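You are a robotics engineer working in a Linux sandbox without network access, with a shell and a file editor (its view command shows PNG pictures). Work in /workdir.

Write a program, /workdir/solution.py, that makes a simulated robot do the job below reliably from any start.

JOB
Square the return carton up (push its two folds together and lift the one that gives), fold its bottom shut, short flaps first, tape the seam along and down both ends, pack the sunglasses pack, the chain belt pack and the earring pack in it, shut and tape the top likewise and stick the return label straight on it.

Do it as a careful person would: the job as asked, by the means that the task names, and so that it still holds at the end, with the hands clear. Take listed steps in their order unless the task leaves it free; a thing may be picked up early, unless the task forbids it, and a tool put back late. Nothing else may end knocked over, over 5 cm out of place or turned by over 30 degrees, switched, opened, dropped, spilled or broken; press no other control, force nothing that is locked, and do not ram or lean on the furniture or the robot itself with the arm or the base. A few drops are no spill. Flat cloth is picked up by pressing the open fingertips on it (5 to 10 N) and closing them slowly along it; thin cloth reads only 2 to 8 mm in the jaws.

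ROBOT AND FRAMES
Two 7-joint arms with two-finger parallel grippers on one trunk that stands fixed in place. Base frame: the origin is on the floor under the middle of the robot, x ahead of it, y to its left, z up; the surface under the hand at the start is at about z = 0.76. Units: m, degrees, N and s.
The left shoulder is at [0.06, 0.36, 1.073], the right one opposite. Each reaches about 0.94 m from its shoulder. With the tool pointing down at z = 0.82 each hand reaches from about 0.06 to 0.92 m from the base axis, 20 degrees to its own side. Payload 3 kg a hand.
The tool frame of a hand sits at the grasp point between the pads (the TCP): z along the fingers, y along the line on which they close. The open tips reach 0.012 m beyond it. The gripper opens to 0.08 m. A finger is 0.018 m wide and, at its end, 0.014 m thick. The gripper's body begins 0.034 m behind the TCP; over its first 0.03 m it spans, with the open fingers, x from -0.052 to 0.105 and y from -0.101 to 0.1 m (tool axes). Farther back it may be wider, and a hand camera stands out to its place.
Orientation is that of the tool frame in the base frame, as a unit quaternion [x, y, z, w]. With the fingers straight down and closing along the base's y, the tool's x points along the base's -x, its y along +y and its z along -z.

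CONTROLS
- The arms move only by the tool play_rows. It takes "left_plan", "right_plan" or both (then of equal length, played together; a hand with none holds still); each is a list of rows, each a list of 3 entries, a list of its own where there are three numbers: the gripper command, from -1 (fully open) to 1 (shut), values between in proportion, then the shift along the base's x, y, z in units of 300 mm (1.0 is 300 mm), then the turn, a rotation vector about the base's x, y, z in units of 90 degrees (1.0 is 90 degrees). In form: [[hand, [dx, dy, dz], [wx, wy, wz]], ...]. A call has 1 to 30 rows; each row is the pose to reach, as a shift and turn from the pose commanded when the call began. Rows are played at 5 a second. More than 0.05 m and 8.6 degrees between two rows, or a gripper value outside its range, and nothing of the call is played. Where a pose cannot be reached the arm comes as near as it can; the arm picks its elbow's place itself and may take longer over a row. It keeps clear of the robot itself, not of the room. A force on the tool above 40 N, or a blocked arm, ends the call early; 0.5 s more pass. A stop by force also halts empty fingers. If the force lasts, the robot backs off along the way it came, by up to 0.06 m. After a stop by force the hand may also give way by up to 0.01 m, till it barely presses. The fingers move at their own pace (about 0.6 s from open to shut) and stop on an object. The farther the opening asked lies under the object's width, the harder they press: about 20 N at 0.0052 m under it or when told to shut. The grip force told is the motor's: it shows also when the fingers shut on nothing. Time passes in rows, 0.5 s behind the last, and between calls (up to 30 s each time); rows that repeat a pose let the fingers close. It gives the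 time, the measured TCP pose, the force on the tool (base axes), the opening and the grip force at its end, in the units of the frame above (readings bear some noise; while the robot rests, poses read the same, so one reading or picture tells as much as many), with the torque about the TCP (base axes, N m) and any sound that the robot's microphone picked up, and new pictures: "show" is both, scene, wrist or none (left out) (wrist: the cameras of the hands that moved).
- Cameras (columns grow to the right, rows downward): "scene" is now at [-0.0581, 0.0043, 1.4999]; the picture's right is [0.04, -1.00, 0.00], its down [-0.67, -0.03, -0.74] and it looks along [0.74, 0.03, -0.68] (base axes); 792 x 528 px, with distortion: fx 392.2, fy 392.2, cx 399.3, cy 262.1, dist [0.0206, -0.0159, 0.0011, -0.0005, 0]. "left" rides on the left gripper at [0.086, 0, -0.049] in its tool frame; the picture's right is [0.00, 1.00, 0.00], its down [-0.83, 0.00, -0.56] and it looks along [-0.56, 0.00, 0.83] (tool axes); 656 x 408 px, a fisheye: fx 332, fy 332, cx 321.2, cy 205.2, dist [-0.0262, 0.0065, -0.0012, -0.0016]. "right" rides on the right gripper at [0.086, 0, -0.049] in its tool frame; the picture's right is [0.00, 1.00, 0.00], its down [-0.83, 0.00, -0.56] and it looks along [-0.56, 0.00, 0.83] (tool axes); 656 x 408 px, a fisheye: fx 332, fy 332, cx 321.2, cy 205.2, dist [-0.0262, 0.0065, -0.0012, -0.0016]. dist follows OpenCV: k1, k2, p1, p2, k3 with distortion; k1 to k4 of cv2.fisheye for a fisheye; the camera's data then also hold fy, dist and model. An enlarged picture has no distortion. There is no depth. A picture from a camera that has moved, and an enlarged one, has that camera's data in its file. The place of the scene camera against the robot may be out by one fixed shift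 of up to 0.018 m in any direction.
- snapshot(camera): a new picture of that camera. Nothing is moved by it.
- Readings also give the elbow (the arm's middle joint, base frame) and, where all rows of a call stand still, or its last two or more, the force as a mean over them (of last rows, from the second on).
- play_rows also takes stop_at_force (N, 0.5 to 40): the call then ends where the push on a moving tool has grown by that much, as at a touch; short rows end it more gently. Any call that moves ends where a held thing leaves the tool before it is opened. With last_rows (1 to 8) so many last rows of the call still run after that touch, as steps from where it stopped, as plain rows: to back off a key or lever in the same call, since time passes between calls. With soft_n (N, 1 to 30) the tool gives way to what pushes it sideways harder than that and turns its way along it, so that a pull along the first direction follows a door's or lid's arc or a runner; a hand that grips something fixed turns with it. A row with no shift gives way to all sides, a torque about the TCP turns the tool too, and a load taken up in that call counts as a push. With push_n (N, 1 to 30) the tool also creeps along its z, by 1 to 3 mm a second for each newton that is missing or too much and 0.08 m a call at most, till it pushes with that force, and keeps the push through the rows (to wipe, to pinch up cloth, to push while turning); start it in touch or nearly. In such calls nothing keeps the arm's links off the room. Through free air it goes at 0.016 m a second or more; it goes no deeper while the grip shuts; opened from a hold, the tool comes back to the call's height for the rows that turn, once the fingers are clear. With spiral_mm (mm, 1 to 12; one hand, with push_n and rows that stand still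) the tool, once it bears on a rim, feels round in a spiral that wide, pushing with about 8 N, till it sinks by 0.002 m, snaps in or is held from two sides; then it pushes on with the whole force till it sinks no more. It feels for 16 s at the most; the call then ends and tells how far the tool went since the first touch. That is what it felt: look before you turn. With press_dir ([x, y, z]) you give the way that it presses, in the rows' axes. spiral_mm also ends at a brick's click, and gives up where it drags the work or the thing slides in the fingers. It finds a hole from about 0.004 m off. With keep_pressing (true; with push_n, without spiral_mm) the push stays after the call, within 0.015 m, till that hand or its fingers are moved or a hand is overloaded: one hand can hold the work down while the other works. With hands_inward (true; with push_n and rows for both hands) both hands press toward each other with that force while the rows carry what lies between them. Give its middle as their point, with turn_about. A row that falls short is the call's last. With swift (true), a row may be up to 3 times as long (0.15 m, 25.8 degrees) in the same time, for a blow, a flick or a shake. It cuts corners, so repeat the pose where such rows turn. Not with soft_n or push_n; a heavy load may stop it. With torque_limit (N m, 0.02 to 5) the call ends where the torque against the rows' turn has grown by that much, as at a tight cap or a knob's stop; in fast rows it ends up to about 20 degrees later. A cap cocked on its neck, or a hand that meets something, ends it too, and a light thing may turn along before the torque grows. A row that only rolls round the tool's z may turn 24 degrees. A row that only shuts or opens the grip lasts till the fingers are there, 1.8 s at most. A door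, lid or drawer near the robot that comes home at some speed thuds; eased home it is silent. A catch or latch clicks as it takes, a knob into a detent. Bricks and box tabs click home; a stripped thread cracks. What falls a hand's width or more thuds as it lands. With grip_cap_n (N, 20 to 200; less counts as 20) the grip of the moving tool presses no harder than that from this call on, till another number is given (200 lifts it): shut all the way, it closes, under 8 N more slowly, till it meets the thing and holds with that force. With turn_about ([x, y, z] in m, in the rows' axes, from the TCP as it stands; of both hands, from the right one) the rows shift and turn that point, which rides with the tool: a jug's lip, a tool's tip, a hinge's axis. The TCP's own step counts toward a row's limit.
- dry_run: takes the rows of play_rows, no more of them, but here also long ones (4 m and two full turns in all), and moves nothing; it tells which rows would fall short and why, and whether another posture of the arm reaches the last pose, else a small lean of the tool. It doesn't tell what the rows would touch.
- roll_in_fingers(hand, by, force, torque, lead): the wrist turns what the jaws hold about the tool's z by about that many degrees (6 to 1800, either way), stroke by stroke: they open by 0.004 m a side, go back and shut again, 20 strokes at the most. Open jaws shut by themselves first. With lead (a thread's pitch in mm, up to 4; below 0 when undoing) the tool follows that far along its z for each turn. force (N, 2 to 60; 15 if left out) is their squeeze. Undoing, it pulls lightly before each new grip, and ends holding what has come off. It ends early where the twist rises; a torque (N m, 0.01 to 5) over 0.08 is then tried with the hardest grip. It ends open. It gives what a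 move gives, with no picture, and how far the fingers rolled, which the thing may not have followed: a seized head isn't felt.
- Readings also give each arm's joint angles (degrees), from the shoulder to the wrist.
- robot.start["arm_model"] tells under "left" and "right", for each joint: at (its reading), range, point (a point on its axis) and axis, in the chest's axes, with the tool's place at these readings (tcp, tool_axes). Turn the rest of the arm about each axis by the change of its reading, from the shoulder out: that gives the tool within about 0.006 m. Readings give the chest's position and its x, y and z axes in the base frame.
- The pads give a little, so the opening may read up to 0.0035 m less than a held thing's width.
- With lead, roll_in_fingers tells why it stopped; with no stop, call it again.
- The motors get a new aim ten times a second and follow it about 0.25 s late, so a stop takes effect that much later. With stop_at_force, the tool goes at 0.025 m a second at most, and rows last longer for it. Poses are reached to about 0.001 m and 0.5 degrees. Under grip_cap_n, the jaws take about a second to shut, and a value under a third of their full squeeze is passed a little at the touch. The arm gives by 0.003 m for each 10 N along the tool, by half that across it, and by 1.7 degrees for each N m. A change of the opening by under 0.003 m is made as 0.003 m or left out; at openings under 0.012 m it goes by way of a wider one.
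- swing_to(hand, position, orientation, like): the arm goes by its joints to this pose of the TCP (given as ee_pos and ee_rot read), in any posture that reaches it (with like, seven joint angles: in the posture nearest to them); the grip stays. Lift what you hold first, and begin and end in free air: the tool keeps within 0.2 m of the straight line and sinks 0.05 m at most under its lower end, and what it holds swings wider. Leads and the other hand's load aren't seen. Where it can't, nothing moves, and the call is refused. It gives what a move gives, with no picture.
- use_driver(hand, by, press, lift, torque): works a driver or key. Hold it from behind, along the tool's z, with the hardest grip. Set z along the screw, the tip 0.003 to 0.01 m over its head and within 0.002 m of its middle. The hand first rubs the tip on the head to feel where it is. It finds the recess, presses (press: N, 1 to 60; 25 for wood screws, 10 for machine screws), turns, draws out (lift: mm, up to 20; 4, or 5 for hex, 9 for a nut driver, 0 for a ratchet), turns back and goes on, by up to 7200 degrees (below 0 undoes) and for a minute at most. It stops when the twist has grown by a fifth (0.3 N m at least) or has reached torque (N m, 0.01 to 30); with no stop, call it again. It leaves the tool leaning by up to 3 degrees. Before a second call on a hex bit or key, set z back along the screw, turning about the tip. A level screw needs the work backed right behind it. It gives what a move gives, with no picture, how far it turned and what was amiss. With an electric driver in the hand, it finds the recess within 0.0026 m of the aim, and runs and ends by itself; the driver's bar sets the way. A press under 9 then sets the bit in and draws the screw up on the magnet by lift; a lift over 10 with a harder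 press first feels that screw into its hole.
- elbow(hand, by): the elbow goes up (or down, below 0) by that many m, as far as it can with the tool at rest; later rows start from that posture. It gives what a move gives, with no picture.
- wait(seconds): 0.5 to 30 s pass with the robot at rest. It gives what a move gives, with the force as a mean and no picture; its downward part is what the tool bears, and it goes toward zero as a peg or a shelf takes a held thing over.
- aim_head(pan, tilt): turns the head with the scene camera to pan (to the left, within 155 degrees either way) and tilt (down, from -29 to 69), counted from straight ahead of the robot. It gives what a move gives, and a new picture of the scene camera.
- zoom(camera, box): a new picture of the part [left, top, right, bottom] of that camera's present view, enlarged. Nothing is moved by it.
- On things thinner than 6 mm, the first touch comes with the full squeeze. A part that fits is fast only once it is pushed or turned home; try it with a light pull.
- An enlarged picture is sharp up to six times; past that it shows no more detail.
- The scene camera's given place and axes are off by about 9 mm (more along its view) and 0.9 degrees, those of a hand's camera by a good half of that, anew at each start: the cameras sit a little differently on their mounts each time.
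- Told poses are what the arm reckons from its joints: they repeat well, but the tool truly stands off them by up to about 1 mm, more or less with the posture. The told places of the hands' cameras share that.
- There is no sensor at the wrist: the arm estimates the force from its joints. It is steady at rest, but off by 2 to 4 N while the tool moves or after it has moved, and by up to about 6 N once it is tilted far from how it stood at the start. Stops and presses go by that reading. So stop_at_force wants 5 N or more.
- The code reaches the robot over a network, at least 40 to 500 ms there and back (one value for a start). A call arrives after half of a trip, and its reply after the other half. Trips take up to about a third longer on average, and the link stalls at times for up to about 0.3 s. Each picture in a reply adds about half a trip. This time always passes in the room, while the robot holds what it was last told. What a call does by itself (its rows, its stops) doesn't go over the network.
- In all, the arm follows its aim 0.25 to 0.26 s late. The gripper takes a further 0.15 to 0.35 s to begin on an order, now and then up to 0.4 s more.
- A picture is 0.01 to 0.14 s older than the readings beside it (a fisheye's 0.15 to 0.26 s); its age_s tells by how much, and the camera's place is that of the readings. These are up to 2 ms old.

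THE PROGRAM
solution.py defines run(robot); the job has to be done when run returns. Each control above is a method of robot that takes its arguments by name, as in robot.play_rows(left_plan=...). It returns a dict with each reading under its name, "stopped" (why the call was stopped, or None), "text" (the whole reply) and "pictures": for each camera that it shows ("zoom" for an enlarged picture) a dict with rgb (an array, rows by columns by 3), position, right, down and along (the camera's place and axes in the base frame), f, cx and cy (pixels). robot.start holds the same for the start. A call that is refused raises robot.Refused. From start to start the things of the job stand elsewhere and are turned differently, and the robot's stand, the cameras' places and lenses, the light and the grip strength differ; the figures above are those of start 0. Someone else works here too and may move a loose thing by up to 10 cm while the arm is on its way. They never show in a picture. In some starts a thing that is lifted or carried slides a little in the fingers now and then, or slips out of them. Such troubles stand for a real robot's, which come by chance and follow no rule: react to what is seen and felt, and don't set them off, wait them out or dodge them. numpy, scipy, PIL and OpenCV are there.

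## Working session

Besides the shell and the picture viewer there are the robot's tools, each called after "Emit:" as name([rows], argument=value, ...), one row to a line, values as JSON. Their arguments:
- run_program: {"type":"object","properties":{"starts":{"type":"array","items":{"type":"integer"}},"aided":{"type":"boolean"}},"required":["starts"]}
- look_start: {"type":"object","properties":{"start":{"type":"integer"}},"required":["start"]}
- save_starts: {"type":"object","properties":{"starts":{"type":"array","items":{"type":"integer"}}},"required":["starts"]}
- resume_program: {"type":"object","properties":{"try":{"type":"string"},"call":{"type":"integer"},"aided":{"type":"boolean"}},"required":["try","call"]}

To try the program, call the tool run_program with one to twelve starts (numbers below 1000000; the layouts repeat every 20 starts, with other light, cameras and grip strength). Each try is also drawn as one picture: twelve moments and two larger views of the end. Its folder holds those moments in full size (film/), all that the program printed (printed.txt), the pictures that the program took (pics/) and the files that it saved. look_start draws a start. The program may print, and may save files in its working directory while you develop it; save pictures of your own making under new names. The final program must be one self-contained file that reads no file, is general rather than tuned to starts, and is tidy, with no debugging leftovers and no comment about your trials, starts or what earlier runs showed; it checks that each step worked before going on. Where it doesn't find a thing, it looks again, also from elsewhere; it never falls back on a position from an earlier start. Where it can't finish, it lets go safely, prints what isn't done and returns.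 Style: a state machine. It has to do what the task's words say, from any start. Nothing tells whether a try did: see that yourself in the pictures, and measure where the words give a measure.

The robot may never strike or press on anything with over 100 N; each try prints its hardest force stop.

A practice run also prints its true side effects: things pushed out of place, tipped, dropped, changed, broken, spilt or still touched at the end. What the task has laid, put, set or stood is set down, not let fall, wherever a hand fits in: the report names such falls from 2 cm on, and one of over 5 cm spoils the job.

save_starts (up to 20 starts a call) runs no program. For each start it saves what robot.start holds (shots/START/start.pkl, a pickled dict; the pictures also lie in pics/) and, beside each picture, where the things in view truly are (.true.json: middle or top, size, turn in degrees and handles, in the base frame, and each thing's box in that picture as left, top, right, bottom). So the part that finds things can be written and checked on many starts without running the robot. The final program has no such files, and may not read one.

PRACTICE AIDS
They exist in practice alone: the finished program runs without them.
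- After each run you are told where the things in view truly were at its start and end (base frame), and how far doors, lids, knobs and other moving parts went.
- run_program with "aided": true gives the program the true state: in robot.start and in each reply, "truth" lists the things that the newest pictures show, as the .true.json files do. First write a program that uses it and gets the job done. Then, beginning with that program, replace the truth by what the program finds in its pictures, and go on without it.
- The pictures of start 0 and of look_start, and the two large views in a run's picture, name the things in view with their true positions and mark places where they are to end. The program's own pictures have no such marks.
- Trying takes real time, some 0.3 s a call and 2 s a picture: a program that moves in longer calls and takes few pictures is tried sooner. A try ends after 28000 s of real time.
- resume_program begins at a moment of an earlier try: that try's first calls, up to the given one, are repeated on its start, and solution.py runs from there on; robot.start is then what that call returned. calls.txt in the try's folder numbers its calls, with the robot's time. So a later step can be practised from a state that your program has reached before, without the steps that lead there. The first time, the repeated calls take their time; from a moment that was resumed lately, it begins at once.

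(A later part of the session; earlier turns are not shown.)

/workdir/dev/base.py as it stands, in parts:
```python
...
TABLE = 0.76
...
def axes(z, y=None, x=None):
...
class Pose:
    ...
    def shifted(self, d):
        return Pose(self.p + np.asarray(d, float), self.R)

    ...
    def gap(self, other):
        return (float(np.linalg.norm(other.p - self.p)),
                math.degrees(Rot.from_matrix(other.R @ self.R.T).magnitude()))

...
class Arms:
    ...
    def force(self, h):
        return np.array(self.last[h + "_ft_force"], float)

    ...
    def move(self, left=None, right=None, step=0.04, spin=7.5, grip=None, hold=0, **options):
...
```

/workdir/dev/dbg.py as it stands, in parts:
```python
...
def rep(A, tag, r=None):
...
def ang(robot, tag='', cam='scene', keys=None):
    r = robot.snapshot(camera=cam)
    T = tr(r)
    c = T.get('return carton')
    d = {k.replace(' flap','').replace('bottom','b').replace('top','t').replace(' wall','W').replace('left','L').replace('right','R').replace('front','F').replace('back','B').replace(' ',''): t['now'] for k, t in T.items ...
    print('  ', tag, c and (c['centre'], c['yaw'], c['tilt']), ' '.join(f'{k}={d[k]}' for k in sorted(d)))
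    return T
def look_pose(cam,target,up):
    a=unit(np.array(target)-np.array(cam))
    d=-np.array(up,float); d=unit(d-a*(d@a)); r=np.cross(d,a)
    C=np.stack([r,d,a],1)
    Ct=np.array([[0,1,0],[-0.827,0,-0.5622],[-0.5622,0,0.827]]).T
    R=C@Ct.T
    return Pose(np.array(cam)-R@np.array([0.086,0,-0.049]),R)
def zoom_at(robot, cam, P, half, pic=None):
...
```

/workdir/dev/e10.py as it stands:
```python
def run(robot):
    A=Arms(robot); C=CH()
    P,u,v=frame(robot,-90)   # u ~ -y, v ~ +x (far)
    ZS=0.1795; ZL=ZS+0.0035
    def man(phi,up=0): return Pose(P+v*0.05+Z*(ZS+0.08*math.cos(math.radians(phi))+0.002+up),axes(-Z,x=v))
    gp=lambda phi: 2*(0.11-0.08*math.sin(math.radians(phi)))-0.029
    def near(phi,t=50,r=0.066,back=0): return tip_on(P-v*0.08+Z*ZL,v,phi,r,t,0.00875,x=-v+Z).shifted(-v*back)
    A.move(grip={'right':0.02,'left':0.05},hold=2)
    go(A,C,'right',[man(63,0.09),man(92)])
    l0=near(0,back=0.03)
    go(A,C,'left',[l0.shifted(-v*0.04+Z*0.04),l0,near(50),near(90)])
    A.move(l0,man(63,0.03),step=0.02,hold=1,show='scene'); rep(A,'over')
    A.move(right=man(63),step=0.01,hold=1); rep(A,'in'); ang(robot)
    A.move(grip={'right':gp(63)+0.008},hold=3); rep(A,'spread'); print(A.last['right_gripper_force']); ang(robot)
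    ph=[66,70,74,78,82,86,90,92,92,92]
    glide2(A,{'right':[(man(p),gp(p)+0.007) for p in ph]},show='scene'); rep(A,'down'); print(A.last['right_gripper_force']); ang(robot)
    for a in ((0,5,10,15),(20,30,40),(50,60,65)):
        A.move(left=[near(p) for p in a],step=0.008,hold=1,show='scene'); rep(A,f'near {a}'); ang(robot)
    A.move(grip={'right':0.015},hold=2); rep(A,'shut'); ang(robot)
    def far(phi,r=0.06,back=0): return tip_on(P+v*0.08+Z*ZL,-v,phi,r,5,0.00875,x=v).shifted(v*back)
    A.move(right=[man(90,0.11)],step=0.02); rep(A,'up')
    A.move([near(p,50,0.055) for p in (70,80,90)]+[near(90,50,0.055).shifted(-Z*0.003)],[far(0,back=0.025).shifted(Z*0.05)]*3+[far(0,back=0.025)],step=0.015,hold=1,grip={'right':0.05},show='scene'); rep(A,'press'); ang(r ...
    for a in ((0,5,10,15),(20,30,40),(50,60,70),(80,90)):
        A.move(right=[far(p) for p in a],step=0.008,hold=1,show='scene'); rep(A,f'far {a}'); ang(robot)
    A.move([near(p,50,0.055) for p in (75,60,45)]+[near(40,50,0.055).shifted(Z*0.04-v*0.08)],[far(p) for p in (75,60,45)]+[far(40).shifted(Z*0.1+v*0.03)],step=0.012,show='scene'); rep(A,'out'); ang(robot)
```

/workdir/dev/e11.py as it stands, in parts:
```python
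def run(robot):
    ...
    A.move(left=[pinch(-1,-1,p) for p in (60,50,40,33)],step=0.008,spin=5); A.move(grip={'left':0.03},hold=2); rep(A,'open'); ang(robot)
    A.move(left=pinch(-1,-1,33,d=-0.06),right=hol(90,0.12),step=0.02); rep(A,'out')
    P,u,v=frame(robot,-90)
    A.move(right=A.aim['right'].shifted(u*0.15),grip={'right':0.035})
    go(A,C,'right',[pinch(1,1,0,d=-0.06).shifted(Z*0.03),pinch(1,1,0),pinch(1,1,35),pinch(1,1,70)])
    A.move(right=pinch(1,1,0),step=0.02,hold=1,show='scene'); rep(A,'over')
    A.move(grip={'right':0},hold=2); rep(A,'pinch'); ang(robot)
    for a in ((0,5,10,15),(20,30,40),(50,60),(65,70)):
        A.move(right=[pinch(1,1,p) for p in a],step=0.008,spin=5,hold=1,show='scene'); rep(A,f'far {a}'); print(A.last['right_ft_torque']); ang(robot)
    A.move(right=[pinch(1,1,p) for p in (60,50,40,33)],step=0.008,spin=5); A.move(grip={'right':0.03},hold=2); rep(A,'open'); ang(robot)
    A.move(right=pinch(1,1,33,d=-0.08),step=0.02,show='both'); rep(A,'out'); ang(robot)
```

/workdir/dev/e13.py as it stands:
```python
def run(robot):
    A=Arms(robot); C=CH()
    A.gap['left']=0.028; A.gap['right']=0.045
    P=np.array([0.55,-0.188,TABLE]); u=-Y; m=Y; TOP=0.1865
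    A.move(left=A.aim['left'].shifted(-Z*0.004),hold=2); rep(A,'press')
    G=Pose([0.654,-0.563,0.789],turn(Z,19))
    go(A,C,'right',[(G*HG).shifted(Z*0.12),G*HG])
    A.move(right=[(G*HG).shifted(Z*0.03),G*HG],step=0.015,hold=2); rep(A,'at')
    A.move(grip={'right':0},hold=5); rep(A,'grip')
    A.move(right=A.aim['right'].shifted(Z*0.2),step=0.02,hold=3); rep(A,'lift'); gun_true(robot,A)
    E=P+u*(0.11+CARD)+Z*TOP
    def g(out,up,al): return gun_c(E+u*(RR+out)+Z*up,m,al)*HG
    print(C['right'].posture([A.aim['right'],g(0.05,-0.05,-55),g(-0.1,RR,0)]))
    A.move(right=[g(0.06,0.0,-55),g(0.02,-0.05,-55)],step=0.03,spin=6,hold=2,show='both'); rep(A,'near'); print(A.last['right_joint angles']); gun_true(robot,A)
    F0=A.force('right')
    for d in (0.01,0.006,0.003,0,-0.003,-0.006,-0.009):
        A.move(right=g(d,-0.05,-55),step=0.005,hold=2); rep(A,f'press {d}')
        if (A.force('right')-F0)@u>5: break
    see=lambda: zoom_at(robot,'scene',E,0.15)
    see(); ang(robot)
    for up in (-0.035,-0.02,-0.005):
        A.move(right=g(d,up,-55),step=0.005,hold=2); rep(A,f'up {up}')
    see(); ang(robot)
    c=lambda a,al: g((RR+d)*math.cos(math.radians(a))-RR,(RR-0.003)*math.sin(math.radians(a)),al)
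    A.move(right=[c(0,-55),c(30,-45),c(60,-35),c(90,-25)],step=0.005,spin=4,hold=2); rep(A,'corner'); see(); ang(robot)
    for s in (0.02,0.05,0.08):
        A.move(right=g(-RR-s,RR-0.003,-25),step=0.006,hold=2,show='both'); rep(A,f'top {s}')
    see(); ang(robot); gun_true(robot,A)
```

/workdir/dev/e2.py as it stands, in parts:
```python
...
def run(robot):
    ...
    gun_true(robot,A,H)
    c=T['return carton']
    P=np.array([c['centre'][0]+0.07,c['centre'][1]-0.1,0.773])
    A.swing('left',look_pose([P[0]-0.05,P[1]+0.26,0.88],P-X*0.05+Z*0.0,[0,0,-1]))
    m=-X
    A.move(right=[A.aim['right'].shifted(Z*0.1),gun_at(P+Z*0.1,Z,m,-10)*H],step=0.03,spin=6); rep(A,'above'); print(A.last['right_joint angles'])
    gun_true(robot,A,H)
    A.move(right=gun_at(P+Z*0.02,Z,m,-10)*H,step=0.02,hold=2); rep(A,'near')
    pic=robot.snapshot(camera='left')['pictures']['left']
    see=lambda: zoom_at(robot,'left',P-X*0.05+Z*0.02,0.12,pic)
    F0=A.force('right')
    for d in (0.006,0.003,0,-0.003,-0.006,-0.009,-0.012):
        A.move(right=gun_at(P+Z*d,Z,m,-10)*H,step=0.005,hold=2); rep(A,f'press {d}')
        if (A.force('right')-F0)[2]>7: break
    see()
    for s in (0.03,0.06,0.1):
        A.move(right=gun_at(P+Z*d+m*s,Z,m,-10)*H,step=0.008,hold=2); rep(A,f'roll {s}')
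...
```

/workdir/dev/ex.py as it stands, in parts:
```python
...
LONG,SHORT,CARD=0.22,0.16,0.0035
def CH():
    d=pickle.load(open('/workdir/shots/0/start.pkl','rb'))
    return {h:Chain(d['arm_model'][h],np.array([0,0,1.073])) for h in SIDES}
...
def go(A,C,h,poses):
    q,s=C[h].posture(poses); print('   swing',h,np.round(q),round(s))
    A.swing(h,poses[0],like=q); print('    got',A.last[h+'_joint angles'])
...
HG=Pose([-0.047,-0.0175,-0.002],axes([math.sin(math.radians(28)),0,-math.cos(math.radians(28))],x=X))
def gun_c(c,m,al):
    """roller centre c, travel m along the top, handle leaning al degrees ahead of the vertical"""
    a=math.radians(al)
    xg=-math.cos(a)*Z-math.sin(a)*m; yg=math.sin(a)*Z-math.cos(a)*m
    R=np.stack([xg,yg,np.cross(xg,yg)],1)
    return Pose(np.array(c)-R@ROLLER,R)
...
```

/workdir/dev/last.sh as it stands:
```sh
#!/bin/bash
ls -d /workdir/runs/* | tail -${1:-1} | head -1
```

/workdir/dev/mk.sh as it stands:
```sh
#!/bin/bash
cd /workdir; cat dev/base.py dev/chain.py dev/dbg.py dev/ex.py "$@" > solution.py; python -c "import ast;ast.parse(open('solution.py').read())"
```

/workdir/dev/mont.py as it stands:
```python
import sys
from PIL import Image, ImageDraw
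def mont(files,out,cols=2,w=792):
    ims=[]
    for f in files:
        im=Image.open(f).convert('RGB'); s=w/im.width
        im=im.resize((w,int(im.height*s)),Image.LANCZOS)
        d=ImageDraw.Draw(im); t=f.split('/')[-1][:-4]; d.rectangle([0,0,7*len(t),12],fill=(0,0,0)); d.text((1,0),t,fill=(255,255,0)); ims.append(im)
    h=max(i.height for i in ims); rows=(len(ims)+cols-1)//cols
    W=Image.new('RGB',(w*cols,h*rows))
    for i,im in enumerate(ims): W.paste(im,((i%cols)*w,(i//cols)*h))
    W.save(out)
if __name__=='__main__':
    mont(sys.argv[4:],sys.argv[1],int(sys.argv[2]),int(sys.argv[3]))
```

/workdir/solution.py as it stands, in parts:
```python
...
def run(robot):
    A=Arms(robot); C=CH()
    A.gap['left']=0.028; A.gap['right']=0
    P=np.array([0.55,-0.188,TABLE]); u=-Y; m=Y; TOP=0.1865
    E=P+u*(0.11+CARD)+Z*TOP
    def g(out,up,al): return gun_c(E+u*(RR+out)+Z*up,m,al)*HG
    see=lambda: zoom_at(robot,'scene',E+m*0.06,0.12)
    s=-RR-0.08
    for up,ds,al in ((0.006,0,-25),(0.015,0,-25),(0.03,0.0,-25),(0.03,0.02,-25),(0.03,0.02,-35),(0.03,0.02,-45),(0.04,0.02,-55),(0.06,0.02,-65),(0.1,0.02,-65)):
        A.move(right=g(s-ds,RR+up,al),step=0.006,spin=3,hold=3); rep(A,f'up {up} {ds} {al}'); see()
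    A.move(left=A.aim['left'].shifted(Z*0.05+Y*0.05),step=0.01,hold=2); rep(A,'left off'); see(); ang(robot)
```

View /workdir/pics/a.png

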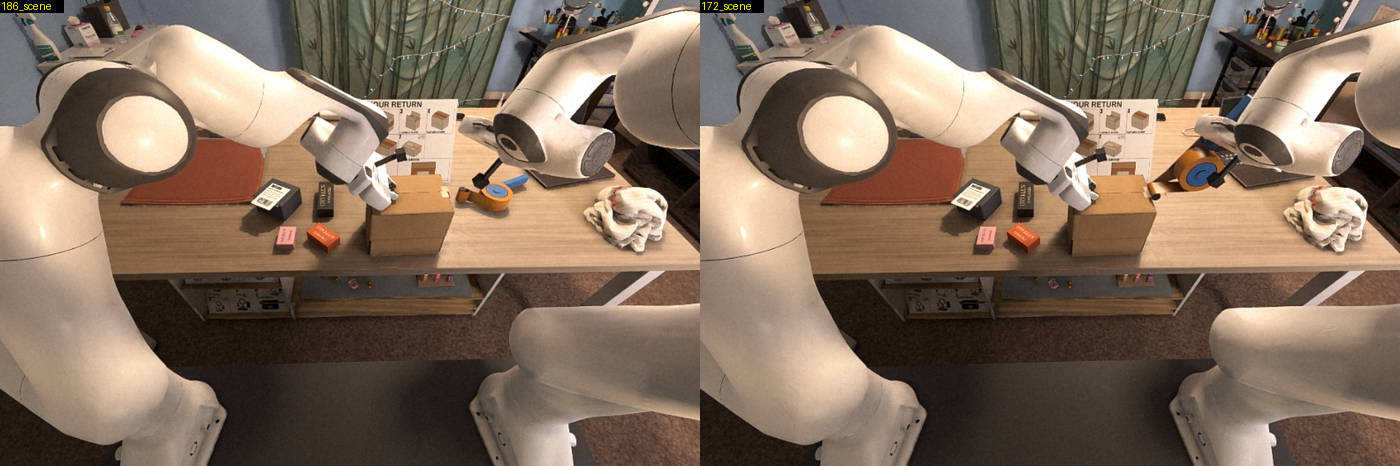

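```bash
cd /workdir; cat > dev/e14.py <<'EOF'
def run(robot):
    A=Arms(robot); C=CH()
    A.gap['left']=0.028; A.gap['right']=0
    P=np.array([0.55,-0.188,TABLE]); u=-Y; m=Y; TOP=0.1865
    E=P+u*(0.11+CARD)+Z*TOP
    def g(out,up,al): return gun_c(E+u*(RR+out)+Z*up,m,al)*HG
    see=lambda: zoom_at(robot,'scene',E+m*0.06,0.12)
    d=-0.006
    A.aim['right']=g(d,-0.005,-55)
    c=lambda a,al: g((RR+d)*math.cos(math.radians(a))-RR,(RR-0.003)*math.sin(math.radians(a)),al)
    for a,al in ((0,-55),(30,-45),(60,-35),(90,-25)):
        A.move(right=c(a,al),step=0.005,spin=4,hold=2); rep(A,f'corner {a}'); print(A.last['right_ft_torque'],A.last['right_gripper_force'])
    for s in (0.02,0.05,0.08):
        A.move(right=g(-RR-s,RR-0.003,-25),step=0.006,hold=2); rep(A,f'top {s}')
    see()
    s=-RR-0.08
    for up,ds,al in ((0.006,0,-25),(0.015,0,-25),(0.03,0.0,-25),(0.03,0.02,-25),(0.03,0.02,-45),(0.04,0.02,-55),(0.06,0.02,-65),(0.1,0.02,-65)):
        A.move(right=g(s-ds,RR+up,al),step=0.006,spin=3,hold=3); rep(A,f'up {up} {ds} {al}'); see()
    A.move(left=A.aim['left'].shifted(Z*0.05+Y*0.05),step=0.01,hold=2); rep(A,'left off'); see(); ang(robot)
EOF
dev/mk.sh dev/e14.py
```

```text
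(no output)
```

Emit:
resume_program(try="runs/023_start4", call=134, aided=true)

```text
start 4: the program ran to its end; ended at 307 s after 37 calls; force stops 0; side effects: return gun is still touched; picture: runs/025_start4/film.png
truly, at the start (base frame, m): return carton middle [0.576, -0.169, 0.762], turned -93.0 degrees; sunglasses pack middle [0.717, 0.073, 0.78], turned -89.0 degrees; return carton inside top [0.531, -0.167, 0.843], turned -93.0 degrees; chain belt pack middle [0.533, 0.075, 0.778], turned 137.0 degrees; earring pack middle [0.537, 0.192, 0.774], turned -92.0 degrees; return label middle [0.673, 0.253, 0.835], turned -119.0 degrees; return carton back wall middle [0.567, -0.329, 0.771], turned to 178.0 degrees (shut 90.0, open 0.0); return carton back top flap middle [0.659, -0.334, 0.771], turned to 0.0 degrees (shut 90.0, open 0.0); return carton back bottom flap middle [0.476, -0.324, 0.771], turned to 0.0 degrees (shut 90.0, open 0.0); return carton right bottom flap middle [0.478, -0.354, 0.765], turned to -0.0 degrees (shut 90.0, open 0.0); return carton front top flap middle [0.667, -0.174, 0.762], turned to 0.0 degrees (shut 90.0, open 0.0); return carton left wall middle [0.577, -0.139, 0.768], turned to 2.0 degrees (shut 90.0, open 0.0); blue tape gun middle [0.654, -0.563, 0.789], turned 19.0 degrees; return carton front bottom flap middle [0.484, -0.164, 0.762], turned to 0.0 degrees (shut 90.0, open 0.0); return carton left top flap middle [0.664, -0.144, 0.768], turned to 0.0 degrees (shut 90.0, open 0.0); return carton left bottom flap middle [0.49, -0.135, 0.768], turned to 0.0 degrees (shut 90.0, open 0.0)
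truly, at the end (base frame, m): return carton middle [0.635, -0.186, 0.891], turned 92.0 degrees; sunglasses pack middle [0.717, 0.073, 0.78], turned -89.0 degrees; return carton inside top [0.553, -0.188, 0.936], turned 92.0 degrees; chain belt pack middle [0.533, 0.075, 0.778], turned 137.0 degrees; earring pack middle [0.537, 0.192, 0.774], turned -92.0 degrees; return label middle [0.673, 0.253, 0.835], turned -119.0 degrees; return carton right bottom flap middle [0.549, -0.114, 0.938], turned to 90.0 degrees (shut 90.0, open 0.0); blue tape gun middle [0.551, -0.35, 1.072], turned 92.0 degrees; return carton right wall middle [0.55, -0.073, 0.891], turned to 87.6 degrees (shut 90.0, open 0.0); return carton back bottom flap middle [0.512, -0.183, 0.942], turned to 90.3 degrees (shut 90.0, open 0.0); return carton front bottom flap middle [0.594, -0.187, 0.942], turned to 90.3 degrees (shut 90.0, open 0.0); return carton back wall middle [0.471, -0.184, 0.891], turned to 92.4 degrees (shut 90.0, open 0.0); return carton left bottom flap middle [0.557, -0.256, 0.938], turned to 90.0 degrees (shut 90.0, open 0.0); return carton right top flap middle [0.55, -0.073, 0.804], turned to -0.0 degrees (shut 90.0, open 0.0); return carton left wall middle [0.556, -0.297, 0.891], turned to 87.6 degrees (shut 90.0, open 0.0); return carton back top flap middle [0.472, -0.184, 0.8], turned to 1.0 degrees (shut 90.0, open 0.0)
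truly, parts that move: return carton back wall turns from 90 (shut) to 0 (open) degrees: 178 at the start, 92.4 to 178 on the way, 92.4 at the end; return carton back top flap turns from 90 (shut) to 0 (open) degrees: 0 at the start, 0 to 1.1 on the way, 1 at the end; return carton back bottom flap turns from 90 (shut) to 0 (open) degrees: 0 at the start, 0 to 90.3 on the way, 90.3 at the end; return carton right bottom flap turns from 90 (shut) to 0 (open) degrees: -0 at the start, -0 to 90 on the way, 90 at the end; return carton front top flap turns from 90 (shut) to 0 (open) degrees: 0 at the start, 0 to 0.8 on the way, 0.8 at the end; return carton left wall turns from 90 (shut) to 0 (open) degrees: 2 at the start, 2 to 87.6 on the way, 87.6 at the end; return carton front bottom flap turns from 90 (shut) to 0 (open) degrees: 0 at the start, 0 to 90.3 on the way, 90.3 at the end; return carton left top flap turns from 90 (shut) to 0 (open) degrees: 0 at the start, 0 to 0 on the way, 0 at the end
corner 0 t=254.8 rt=69 | l [0.551 -0.130 0.958] F[0.3 -0.7 11.7] o0.0289 | r [0.553 -0.481 1.027] F[-1.0 -1.7 -0.9] o0.0220
[-0.28, 0.2, -0.04] 23.1
corner 30 t=257.8 rt=73 | l [0.551 -0.130 0.958] F[0.3 -0.7 11.6] o0.0289 | r [0.553 -0.463 1.060] F[-2.7 0.5 -3.0] o0.0220 heard: rip
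[-0.23, 0.13, 0.12] 23.2
corner 60 t=260.7 rt=78 | l [0.551 -0.130 0.958] F[0.3 -0.9 11.7] o0.0289 | r [0.553 -0.440 1.089] F[-0.5 0.1 -2.2] o0.0220
[-0.28, 0.21, 0.13] 22.4
corner 90 t=263.6 rt=83 | l [0.551 -0.130 0.958] F[0.4 -1.1 12.0] o0.0289 | r [0.553 -0.411 1.112] F[-1.1 0.1 -3.7] o0.0220
[-0.07, 0.09, 0.2] 23.3
top 0.02 t=265.8 rt=87 | l [0.551 -0.130 0.958] F[0.4 -1.1 11.9] o0.0289 | r [0.553 -0.391 1.112] F[0.4 0.2 -1.2] o0.0220
top 0.05 t=268.1 rt=91 | l [0.551 -0.130 0.958] F[0.6 -1.2 11.7] o0.0289 | r [0.553 -0.361 1.111] F[-1.2 0.4 1.9] o0.0220
top 0.08 t=270.4 rt=95 | l [0.551 -0.130 0.958] F[0.6 -1.2 11.9] o0.0289 | r [0.552 -0.331 1.111] F[-1.3 -0.4 -0.2] o0.0220 heard: rip
up 0.006 0 -25 t=273.7 rt=101 | l [0.551 -0.130 0.958] F[0.4 -1.0 11.8] o0.0289 | r [0.552 -0.331 1.120] F[-0.4 0.2 -4.3] o0.0220
up 0.015 0 -25 t=276.9 rt=107 | l [0.551 -0.130 0.958] F[0.4 -1.3 11.8] o0.0289 | r [0.553 -0.331 1.130] F[-1.1 -0.4 -3.3] o0.0220
up 0.03 0.0 -25 t=280.4 rt=114 | l [0.551 -0.130 0.958] F[0.3 -1.3 11.9] o0.0289 | r [0.553 -0.330 1.144] F[-0.4 1.2 -2.3] o0.0220
up 0.03 0.02 -25 t=284.0 rt=121 | l [0.551 -0.130 0.958] F[0.4 -1.2 11.8] o0.0289 | r [0.553 -0.311 1.144] F[-1.6 -0.5 -3.9] o0.0220
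up 0.03 0.02 -45 t=289.1 rt=131 | l [0.551 -0.130 0.958] F[-0.1 -1.7 12.5] o0.0289 | r [0.553 -0.357 1.098] F[-1.6 1.6 -2.3] o0.0220
up 0.04 0.02 -55 t=292.9 rt=139 | l [0.551 -0.130 0.958] F[-0.1 -1.5 12.5] o0.0289 | r [0.553 -0.374 1.079] F[-1.9 0.6 -2.1] o0.0220
up 0.06 0.02 -65 t=296.5 rt=147 | l [0.551 -0.130 0.958] F[0.0 -1.7 12.3] o0.0289 | r [0.553 -0.385 1.068] F[-0.6 1.1 -2.8] o0.0220
up 0.1 0.02 -65 t=300.8 rt=155 | l [0.551 -0.130 0.958] F[0.1 -2.0 12.3] o0.0289 | r [0.553 -0.385 1.107] F[0.6 -0.5 -3.6] o0.0220 heard: snap
left off t=305.0 rt=163 | l [0.550 -0.079 1.002] F[-0.6 0.8 0.8] o0.0289 | r [0.553 -0.385 1.107] F[-0.3 -0.7 -3.1] o0.0220
    ([0.635, -0.186, 0.891], 92.0, 90) BW=92.4 Bb=90.3 Bt=1.0 Fb=90.3 LW=87.6 Lb=90.0 RW=87.6 Rb=90.0 Rt=-0.0
```

```bash
cd /workdir; head -8 $(dev/last.sh)/printed.txt | cut -c1-330;  D=$(dev/last.sh)/pics; python dev/mont.py pics/a.png 3 480 $(ls $D/*zoom.png | tail -9)
```

```text
corner 0 t=254.8 rt=69 | l [0.551 -0.130 0.958] F[0.3 -0.7 11.7] o0.0289 | r [0.553 -0.481 1.027] F[-1.0 -1.7 -0.9] o0.0220
[-0.28, 0.2, -0.04] 23.1
corner 30 t=257.8 rt=73 | l [0.551 -0.130 0.958] F[0.3 -0.7 11.6] o0.0289 | r [0.553 -0.463 1.060] F[-2.7 0.5 -3.0] o0.0220 heard: rip
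[-0.23, 0.13, 0.12] 23.2
corner 60 t=260.7 rt=78 | l [0.551 -0.130 0.958] F[0.3 -0.9 11.7] o0.0289 | r [0.553 -0.440 1.089] F[-0.5 0.1 -2.2] o0.0220
[-0.28, 0.21, 0.13] 22.4
corner 90 t=263.6 rt=83 | l [0.551 -0.130 0.958] F[0.4 -1.1 12.0] o0.0289 | r [0.553 -0.411 1.112] F[-1.1 0.1 -3.7] o0.0220
[-0.07, 0.09, 0.2] 23.3
```

View /workdir/pics/a.png

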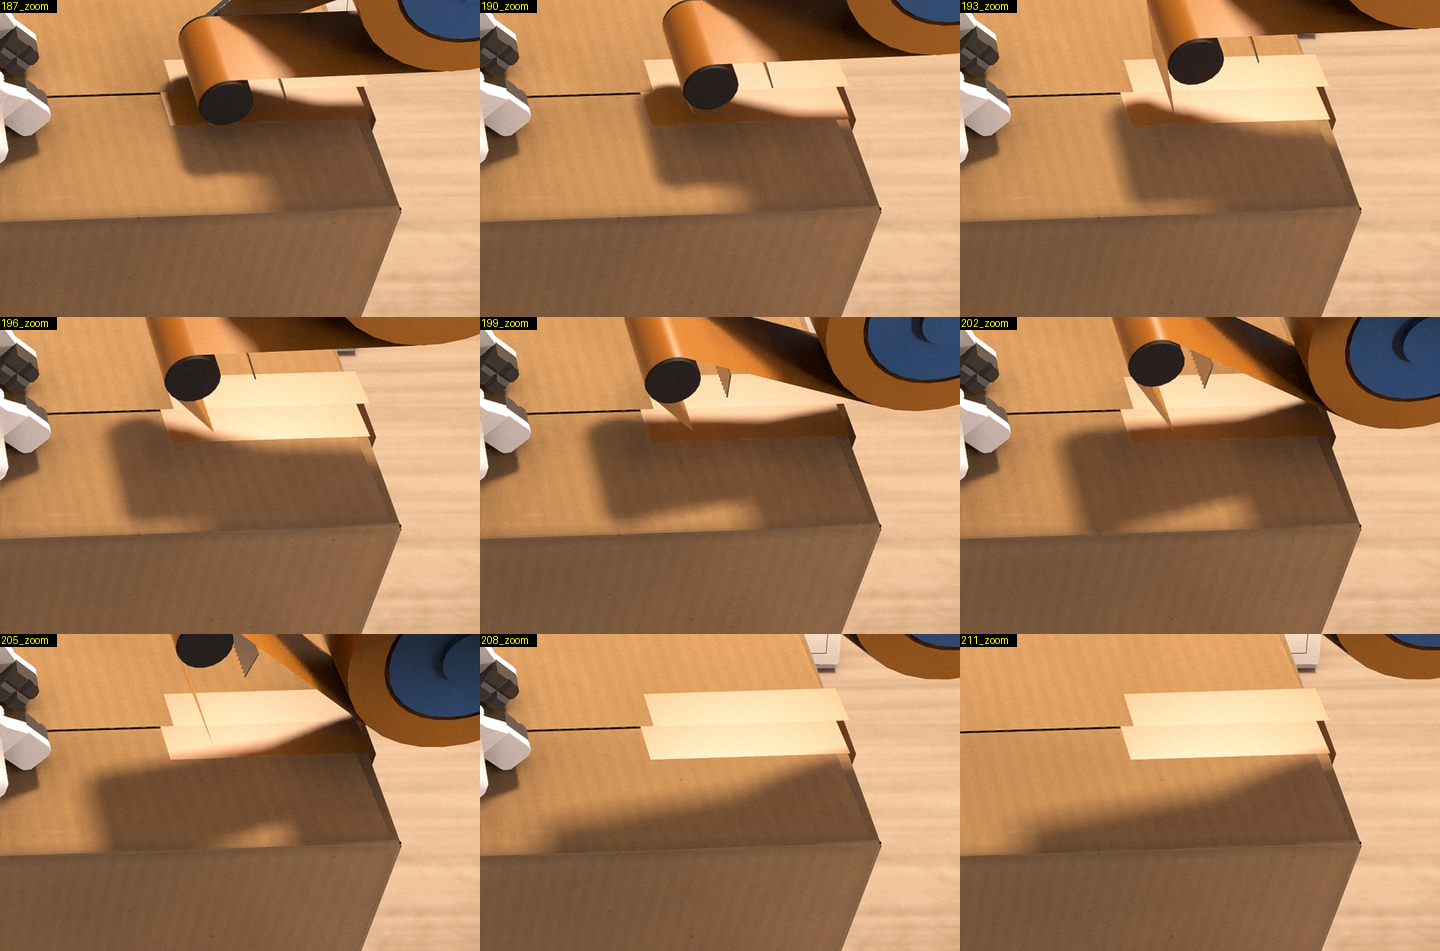

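```bash
cd /workdir
grep -n "" runs/025_start4/calls.txt | sed -n 133,146p | tr '\n' ';'
cat > dev/e15.py <<'EOF'
def run(robot):
    A=Arms(robot); C=CH()
    A.gap['left']=0.028; A.gap['right']=0
    P=np.array([0.553,-0.185,TABLE]); u=-Y; m=Y; TOP=0.1865
    def g(y,up,al): return gun_c(P+m*y+Z*(TOP+up),m,al)*HG
    A.aim['right']=g(-0.0365,RR-0.003,-25)
    A.move(left=[A.aim['left'].shifted(Z*0.03),A.aim['left'].shifted(Z*0.1+Y*0.15)],step=0.02)
    Q=P+m*0.11+Z*(TOP-0.02)
    go(A,C,'left',[look_pose(Q+[0.17,0.3,0.05],Q,Z)])
    pic=robot.snapshot(camera='left')['pictures']['left']
    see=lambda: zoom_at(robot,'left',Q,0.12,pic)
    for y,up,al in ((0,0.002,-20),(0.025,0.002,-10),(0.05,0.001,0),(0.075,0,10),(0.1,-0.002,20),(0.11,-0.002,40)):
        A.move(right=g(y,RR+up,al),step=0.008,spin=4,hold=1); rep(A,f'top {y} {up}'); zoom_at(robot,'scene',P+Z*TOP,0.15)
    ang(robot); see()
    e=0.11+CARD
    c=lambda a,al,d=0.001: g(e+(RR-d)*math.sin(math.radians(a)),(RR-d)*math.cos(math.radians(a)),al)
    A.move(right=[c(0,45),c(30,50),c(60,55),c(90,60)],step=0.008,spin=4,hold=1); rep(A,'corner'); ang(robot); see()
    for up,d in ((-0.015,0.002),(-0.03,0.003),(-0.045,0.004),(-0.06,0.005)):
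        A.move(right=g(e+RR-d,up,60),step=0.005,hold=1); rep(A,f'down {up}'); ang(robot); see()
    print(A.last['right_joint angles'])
EOF
dev/mk.sh dev/e15.py
```

```text
133:133 252.4 s zoom;134:134 253.0 s snapshot;135:135 254.8 s play_rows;136:136 257.8 s play_rows;137:137 260.7 s play_rows;138:138 263.6 s play_rows;139:139 265.8 s play_rows;140:140 268.1 s play_rows;141:141 270.4 s play_rows;142:142 270.9 s snapshot;143:143 271.5 s zoom;144:144 273.7 s play_rows;145:145 274.1 s snapshot;146:146 274.8 s zoom;
```

Emit:
resume_program(try="runs/025_start4", call=141, aided=true)

```text
start 4: the program crashed; ended at 274 s after 2 calls; force stops 0; side effects: return gun is still touched; picture: runs/026_start4/film.png
truly, at the start (base frame, m): return carton middle [0.576, -0.169, 0.762], turned -93.0 degrees; sunglasses pack middle [0.717, 0.073, 0.78], turned -89.0 degrees; return carton inside top [0.531, -0.167, 0.843], turned -93.0 degrees; chain belt pack middle [0.533, 0.075, 0.778], turned 137.0 degrees; earring pack middle [0.537, 0.192, 0.774], turned -92.0 degrees; return label middle [0.673, 0.253, 0.835], turned -119.0 degrees; return carton back wall middle [0.567, -0.329, 0.771], turned to 178.0 degrees (shut 90.0, open 0.0); return carton back top flap middle [0.659, -0.334, 0.771], turned to 0.0 degrees (shut 90.0, open 0.0); return carton back bottom flap middle [0.476, -0.324, 0.771], turned to 0.0 degrees (shut 90.0, open 0.0); return carton right bottom flap middle [0.478, -0.354, 0.765], turned to -0.0 degrees (shut 90.0, open 0.0); return carton front top flap middle [0.667, -0.174, 0.762], turned to 0.0 degrees (shut 90.0, open 0.0); return carton left wall middle [0.577, -0.139, 0.768], turned to 2.0 degrees (shut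 90.0, open 0.0); blue tape gun middle [0.654, -0.563, 0.789], turned 19.0 degrees; return carton front bottom flap middle [0.484, -0.164, 0.762], turned to 0.0 degrees (shut 90.0, open 0.0); return carton left top flap middle [0.664, -0.144, 0.768], turned to 0.0 degrees (shut 90.0, open 0.0); return carton left bottom flap middle [0.49, -0.135, 0.768], turned to 0.0 degrees (shut 90.0, open 0.0)
truly, at the end (base frame, m): return carton middle [0.635, -0.186, 0.891], turned 92.0 degrees; sunglasses pack middle [0.717, 0.073, 0.78], turned -89.0 degrees; return carton inside top [0.553, -0.188, 0.936], turned 92.0 degrees; chain belt pack middle [0.533, 0.075, 0.778], turned 137.0 degrees; earring pack middle [0.537, 0.192, 0.774], turned -92.0 degrees; return label middle [0.673, 0.253, 0.835], turned -119.0 degrees; blue tape gun middle [0.551, -0.326, 1.062], turned 94.0 degrees; return carton right bottom flap middle [0.549, -0.114, 0.938], turned to 90.0 degrees (shut 90.0, open 0.0); return carton right wall middle [0.55, -0.073, 0.891], turned to 87.6 degrees (shut 90.0, open 0.0); return carton left bottom flap middle [0.557, -0.256, 0.938], turned to 90.0 degrees (shut 90.0, open 0.0); return carton left wall middle [0.556, -0.297, 0.891], turned to 87.6 degrees (shut 90.0, open 0.0); return carton front bottom flap middle [0.594, -0.187, 0.942], turned to 90.3 degrees (shut 90.0, open 0.0); return carton back bottom flap middle [0.512, -0.183, 0.942], turned to 90.3 degrees (shut 90.0, open 0.0); return carton right top flap middle [0.55, -0.073, 0.804], turned to -0.0 degrees (shut 90.0, open 0.0); return carton back wall middle [0.471, -0.184, 0.891], turned to 92.4 degrees (shut 90.0, open 0.0); return carton left top flap middle [0.556, -0.297, 0.804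], turned to -0.0 degrees (shut 90.0, open 0.0)
truly, parts that move: return carton back wall turns from 90 (shut) to 0 (open) degrees: 178 at the start, 92.4 to 178 on the way, 92.4 at the end; return carton back top flap turns from 90 (shut) to 0 (open) degrees: 0 at the start, 0 to 1 on the way, 1 at the end; return carton back bottom flap turns from 90 (shut) to 0 (open) degrees: 0 at the start, 0 to 90.3 on the way, 90.3 at the end; return carton right bottom flap turns from 90 (shut) to 0 (open) degrees: -0 at the start, -0 to 90 on the way, 90 at the end; return carton front top flap turns from 90 (shut) to 0 (open) degrees: 0 at the start, 0 to 0 on the way, 0 at the end; return carton left wall turns from 90 (shut) to 0 (open) degrees: 2 at the start, 2 to 87.6 on the way, 87.6 at the end; return carton front bottom flap turns from 90 (shut) to 0 (open) degrees: 0 at the start, 0 to 90.3 on the way, 90.3 at the end; return carton left top flap turns from 90 (shut) to 0 (open) degrees: 0 at the start, 0 to 0 on the way, -0 at the end
   swing left [ -4.  75.   5.  59.  86. 127.  54.] 16
Traceback (most recent call last):
  File "solution.py", line 340, in run
    go(A,C,'left',[look_pose(Q+[0.17,0.3,0.05],Q,Z)])
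    ~~^^^^^^^^^^^^^^^^^^^^^^^^^^^^^^^^^^^^^^^^^^^^^^^
  File "solution.py", line 249, in go
    A.swing(h,poses[0],like=q); print('    got',A.last[h+'_joint angles'])
    ~~~~~~~^^^^^^^^^^^^^^^^^^^
  File "solution.py", line 87, in swing
    self.last = self.robot.swing_to(hand=h, position=[float(a) for a in pose.p], orientation=pose.quat(), **kw)
                ~~~~~~~~~~~~~~~~~~~^^^^^^^^^^^^^^^^^^^^^^^^^^^^^^^^^^^^^^^^^^^^^^^^^^^^^^^^^^^^^^^^^^^^^^^^^^^^
Refused: it found no way there; nothing moved
```

```bash
cd /workdir; head -4 $(dev/last.sh)/printed.txt | cut -c1-330;  D=$(dev/last.sh)/pics; python dev/mont.py pics/a.png 3 480 $(ls $D/*zoom.png | tail -12)
```

```text
   swing left [ -4.  75.   5.  59.  86. 127.  54.] 16
Traceback (most recent call last):
Traceback (most recent call last):
  File "/workdir/dev/mont.py", line 14, in <module>
    mont(sys.argv[4:],sys.argv[1],int(sys.argv[2]),int(sys.argv[3]))
    ~~~~^^^^^^^^^^^^^^^^^^^^^^^^^^^^^^^^^^^^^^^^^^^^^^^^^^^^^^^^^^^^
  File "/workdir/dev/mont.py", line 9, in mont
    h=max(i.height for i in ims); rows=(len(ims)+cols-1)//cols
ValueError: max() iterable argument is empty
```

View /workdir/pics/a.png

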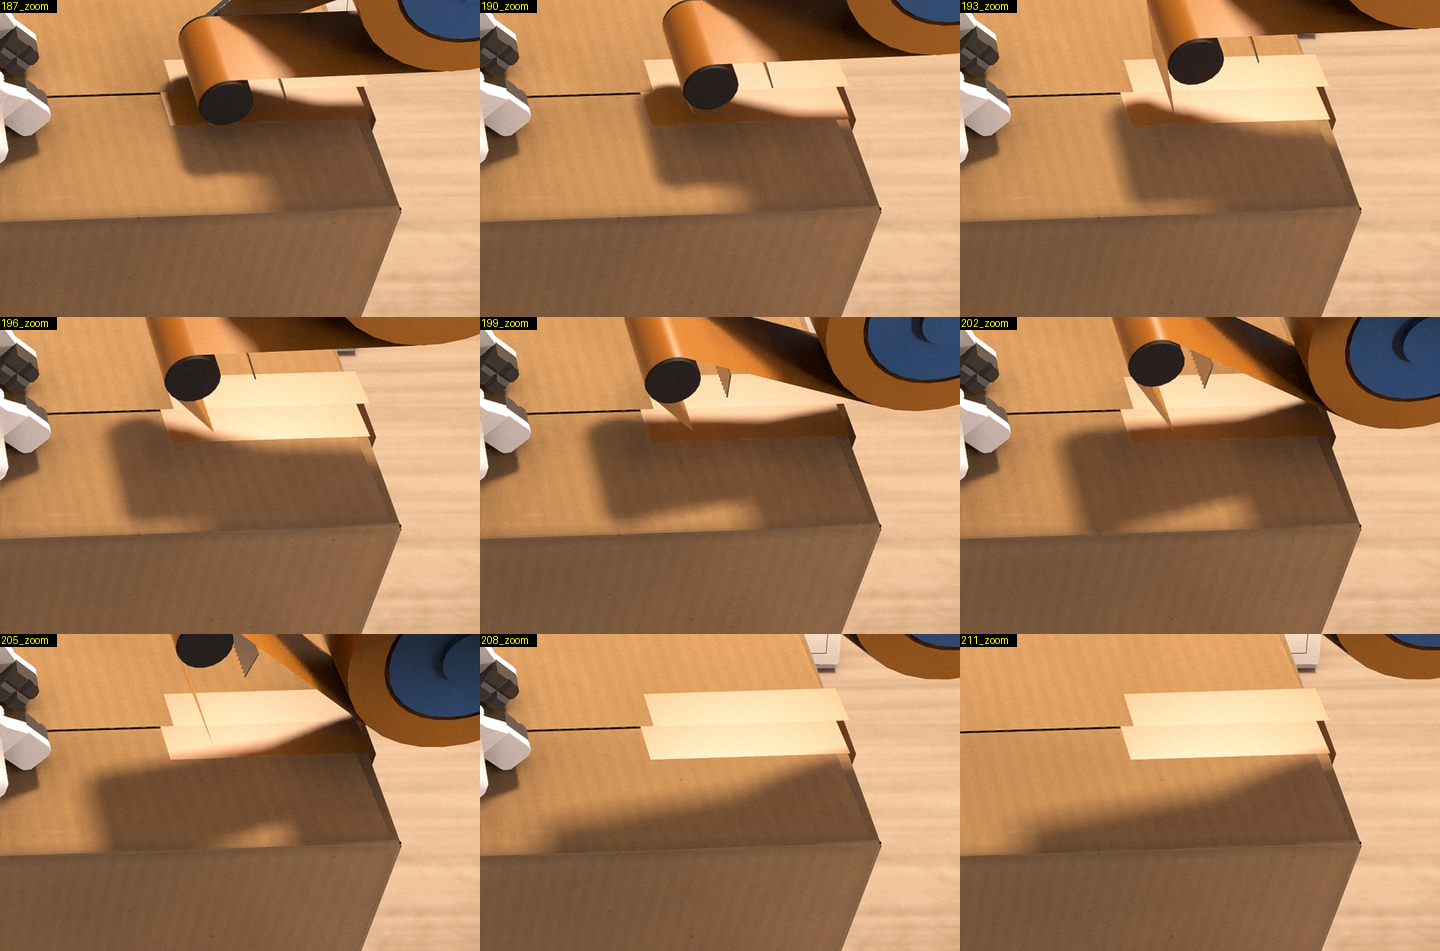

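```bash
cd /workdir; python - <<'EOF'
s=open('dev/e15.py').read()
s=s.replace("go(A,C,'left',[look_pose(Q+[0.17,0.3,0.05],Q,Z)])","A.move(left=Pose([0.68,0.3,0.98],axes([-0.15,-1,-0.15],x=Z))); rep(A,'look')")
open('dev/e15.py','w').write(s)
EOF
dev/mk.sh dev/e15.py
```

```text
(no output)
```

Emit:
resume_program(try="runs/025_start4", call=141, aided=true)

```text
start 4: the program ran to its end; ended at 317 s after 38 calls; force stops 0; side effects: return gun is still touched; picture: runs/027_start4/film.png
truly, at the start (base frame, m): return carton middle [0.576, -0.169, 0.762], turned -93.0 degrees; sunglasses pack middle [0.717, 0.073, 0.78], turned -89.0 degrees; return carton inside top [0.531, -0.167, 0.843], turned -93.0 degrees; chain belt pack middle [0.533, 0.075, 0.778], turned 137.0 degrees; earring pack middle [0.537, 0.192, 0.774], turned -92.0 degrees; return label middle [0.673, 0.253, 0.835], turned -119.0 degrees; return carton back wall middle [0.567, -0.329, 0.771], turned to 178.0 degrees (shut 90.0, open 0.0); return carton back top flap middle [0.659, -0.334, 0.771], turned to 0.0 degrees (shut 90.0, open 0.0); return carton back bottom flap middle [0.476, -0.324, 0.771], turned to 0.0 degrees (shut 90.0, open 0.0); return carton right bottom flap middle [0.478, -0.354, 0.765], turned to -0.0 degrees (shut 90.0, open 0.0); return carton front top flap middle [0.667, -0.174, 0.762], turned to 0.0 degrees (shut 90.0, open 0.0); return carton left wall middle [0.577, -0.139, 0.768], turned to 2.0 degrees (shut 90.0, open 0.0); blue tape gun middle [0.654, -0.563, 0.789], turned 19.0 degrees; return carton front bottom flap middle [0.484, -0.164, 0.762], turned to 0.0 degrees (shut 90.0, open 0.0); return carton left top flap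 middle [0.664, -0.144, 0.768], turned to 0.0 degrees (shut 90.0, open 0.0); return carton left bottom flap middle [0.49, -0.135, 0.768], turned to 0.0 degrees (shut 90.0, open 0.0)
truly, at the end (base frame, m): return carton middle [0.633, -0.186, 0.891], turned 92.0 degrees; sunglasses pack middle [0.717, 0.073, 0.78], turned -89.0 degrees; return carton inside top [0.552, -0.188, 0.936], turned 92.0 degrees; chain belt pack middle [0.533, 0.075, 0.778], turned 137.0 degrees; earring pack middle [0.537, 0.192, 0.774], turned -92.0 degrees; return label middle [0.673, 0.253, 0.835], turned -119.0 degrees; blue tape gun middle [0.549, -0.081, 1.073], turned -101.0 degrees; return carton right bottom flap middle [0.548, -0.114, 0.938], turned to 90.0 degrees (shut 90.0, open 0.0); label feeder middle [0.695, 0.241, 0.797], turned -119.0 degrees; return carton right wall middle [0.548, -0.073, 0.891], turned to 87.6 degrees (shut 90.0, open 0.0); return carton back bottom flap middle [0.51, -0.183, 0.942], turned to 90.3 degrees (shut 90.0, open 0.0); return carton front bottom flap middle [0.593, -0.187, 0.942], turned to 90.3 degrees (shut 90.0, open 0.0); return carton back wall middle [0.47, -0.184, 0.891], turned to 92.4 degrees (shut 90.0, open 0.0); return carton right top flap middle [0.548, -0.073, 0.804], turned to -0.0 degrees (shut 90.0, open 0.0); return carton left wall middle [0.555, -0.297, 0.891], turned to 87.6 degrees (shut 90.0, open 0.0); return carton back top flap middle [0.471, -0.184, 0.8], turned to 2.0 degrees (shut 90.0, open 0.0)
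truly, parts that move: return carton back wall turns from 90 (shut) to 0 (open) degrees: 178 at the start, 92.4 to 178 on the way, 92.4 at the end; return carton back top flap turns from 90 (shut) to 0 (open) degrees: 0 at the start, 0 to 2 on the way, 2 at the end; return carton back bottom flap turns from 90 (shut) to 0 (open) degrees: 0 at the start, 0 to 90.3 on the way, 90.3 at the end; return carton right bottom flap turns from 90 (shut) to 0 (open) degrees: -0 at the start, -0 to 90 on the way, 90 at the end; return carton front top flap turns from 90 (shut) to 0 (open) degrees: 0 at the start, 0 to 0.8 on the way, 0.8 at the end; return carton left wall turns from 90 (shut) to 0 (open) degrees: 2 at the start, 2 to 87.6 on the way, 87.6 at the end; return carton front bottom flap turns from 90 (shut) to 0 (open) degrees: 0 at the start, 0 to 90.3 on the way, 90.3 at the end; return carton left top flap turns from 90 (shut) to 0 (open) degrees: 0 at the start, 0 to 0 on the way, 0 at the end
look t=276.1 rt=13 | l [0.679 0.300 0.975] F[0.8 -0.2 1.3] o0.0289 | r [0.552 -0.331 1.112] F[-1.8 -0.8 -0.6] o0.0220
top 0 0.002 t=279.3 rt=18 | l [0.679 0.300 0.974] F[0.2 1.4 1.2] o0.0289 | r [0.553 -0.281 1.125] F[-1.6 0.9 -1.9] o0.0220
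top 0.025 0.002 t=283.3 rt=25 | l [0.679 0.300 0.974] F[0.5 1.4 0.7] o0.0289 | r [0.553 -0.225 1.139] F[-0.6 0.8 -3.3] o0.0220
top 0.05 0.001 t=287.4 rt=32 | l [0.679 0.300 0.974] F[1.0 1.4 1.4] o0.0289 | r [0.553 -0.169 1.147] F[-1.6 1.4 -4.1] o0.0220
top 0.075 0 t=291.4 rt=39 | l [0.679 0.300 0.974] F[0.9 2.0 1.0] o0.0289 | r [0.552 -0.110 1.149] F[-0.8 -0.2 -3.1] o0.0220 heard: snap
top 0.1 -0.002 t=295.5 rt=46 | l [0.679 0.300 0.974] F[2.0 1.1 0.6] o0.0289 | r [0.553 -0.052 1.144] F[-1.2 1.8 -2.6] o0.0220
top 0.11 -0.002 t=298.3 rt=51 | l [0.679 0.300 0.974] F[1.9 1.3 0.5] o0.0289 | r [0.552 -0.036 1.140] F[-1.8 1.4 4.0] o0.0220 right hand out of reach, approached as far as the arm can: row 3 (row 3: joint 5, 6 at its end (1 is at the shoulder); short by 0.006 m and 1.0 degrees) heard: rip
    ([0.635, -0.186, 0.891], 92.0, 90) BW=92.4 Bb=90.3 Fb=90.3 Ft=0.8 RW=87.6 Rb=90.0 Rt=-0.0
corner t=302.3 rt=60 | l [0.679 0.300 0.974] F[1.9 1.1 0.7] o0.0289 | r [0.552 -0.031 1.138] F[-2.1 0.8 10.4] o0.0220 right hand out of reach, approached as far as the arm can: row 2 (row 2: joint 5, 6 at its end (1 is at the shoulder); short by 0.008 m and 2.0 degrees)
    ([0.635, -0.186, 0.891], 92.0, 90) BW=92.4 Bb=90.3 Bt=0.8 Fb=90.3 LW=87.6 RW=87.6 Rb=90.0 Rt=-0.0
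down -0.015 t=305.6 rt=66 | l [0.679 0.300 0.974] F[1.7 1.0 0.5] o0.0289 | r [0.552 -0.032 1.125] F[-0.4 3.5 14.6] o0.0248 heard: rip
    ([0.635, -0.186, 0.891], 92.0, 90) BW=92.4 Bb=90.3 Bt=0.8 Fb=90.3 LW=87.6 RW=87.6 Rb=90.0 Rt=-0.0
down -0.03 t=308.8 rt=72 | l [0.679 0.300 0.974] F[0.9 0.5 0.7] o0.0289 | r [0.553 -0.033 1.109] F[-0.5 2.2 13.5] o0.0285 heard: rip
    ([0.633, -0.186, 0.891], 92.0, 90) BW=92.4 Bb=90.3 Bt=2.0 Fb=90.3 LW=87.6 RW=87.6 Rb=90.0 Rt=-0.0
down -0.045 t=312.0 rt=77 | l [0.679 0.300 0.974] F[0.8 0.6 0.7] o0.0289 | r [0.552 -0.035 1.094] F[-1.9 1.6 13.5] o0.0319
    ([0.633, -0.186, 0.891], 92.0, 90) BW=92.4 Bb=90.3 Bt=2.0 Fb=90.3 LW=87.6 RW=87.6 Rb=90.0 Rt=-0.0
down -0.06 t=315.3 rt=84 | l [0.679 0.300 0.974] F[0.8 0.5 0.5] o0.0289 | r [0.552 -0.036 1.080] F[0.4 3.5 15.1] o0.0345
    ([0.633, -0.186, 0.891], 92.0, 90) BW=92.4 Bb=90.3 Bt=2.0 Fb=90.3 LW=87.6 RW=87.6 Rb=90.0 Rt=-0.0
[-72.5, -49.2, 109.5, 103.5, 148.3, -30.9, -116.6]
```

```bash
cd /workdir; head -4 $(dev/last.sh)/printed.txt | cut -c1-330;  D=$(dev/last.sh)/pics; python dev/mont.py pics/a.png 4 380 $(ls $D/*zoom.png | tail -12)
```

```text
look t=276.1 rt=13 | l [0.679 0.300 0.975] F[0.8 -0.2 1.3] o0.0289 | r [0.552 -0.331 1.112] F[-1.8 -0.8 -0.6] o0.0220
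top 0 0.002 t=279.3 rt=18 | l [0.679 0.300 0.974] F[0.2 1.4 1.2] o0.0289 | r [0.553 -0.281 1.125] F[-1.6 0.9 -1.9] o0.0220
top 0.025 0.002 t=283.3 rt=25 | l [0.679 0.300 0.974] F[0.5 1.4 0.7] o0.0289 | r [0.553 -0.225 1.139] F[-0.6 0.8 -3.3] o0.0220
top 0.05 0.001 t=287.4 rt=32 | l [0.679 0.300 0.974] F[1.0 1.4 1.4] o0.0289 | r [0.553 -0.169 1.147] F[-1.6 1.4 -4.1] o0.0220
```

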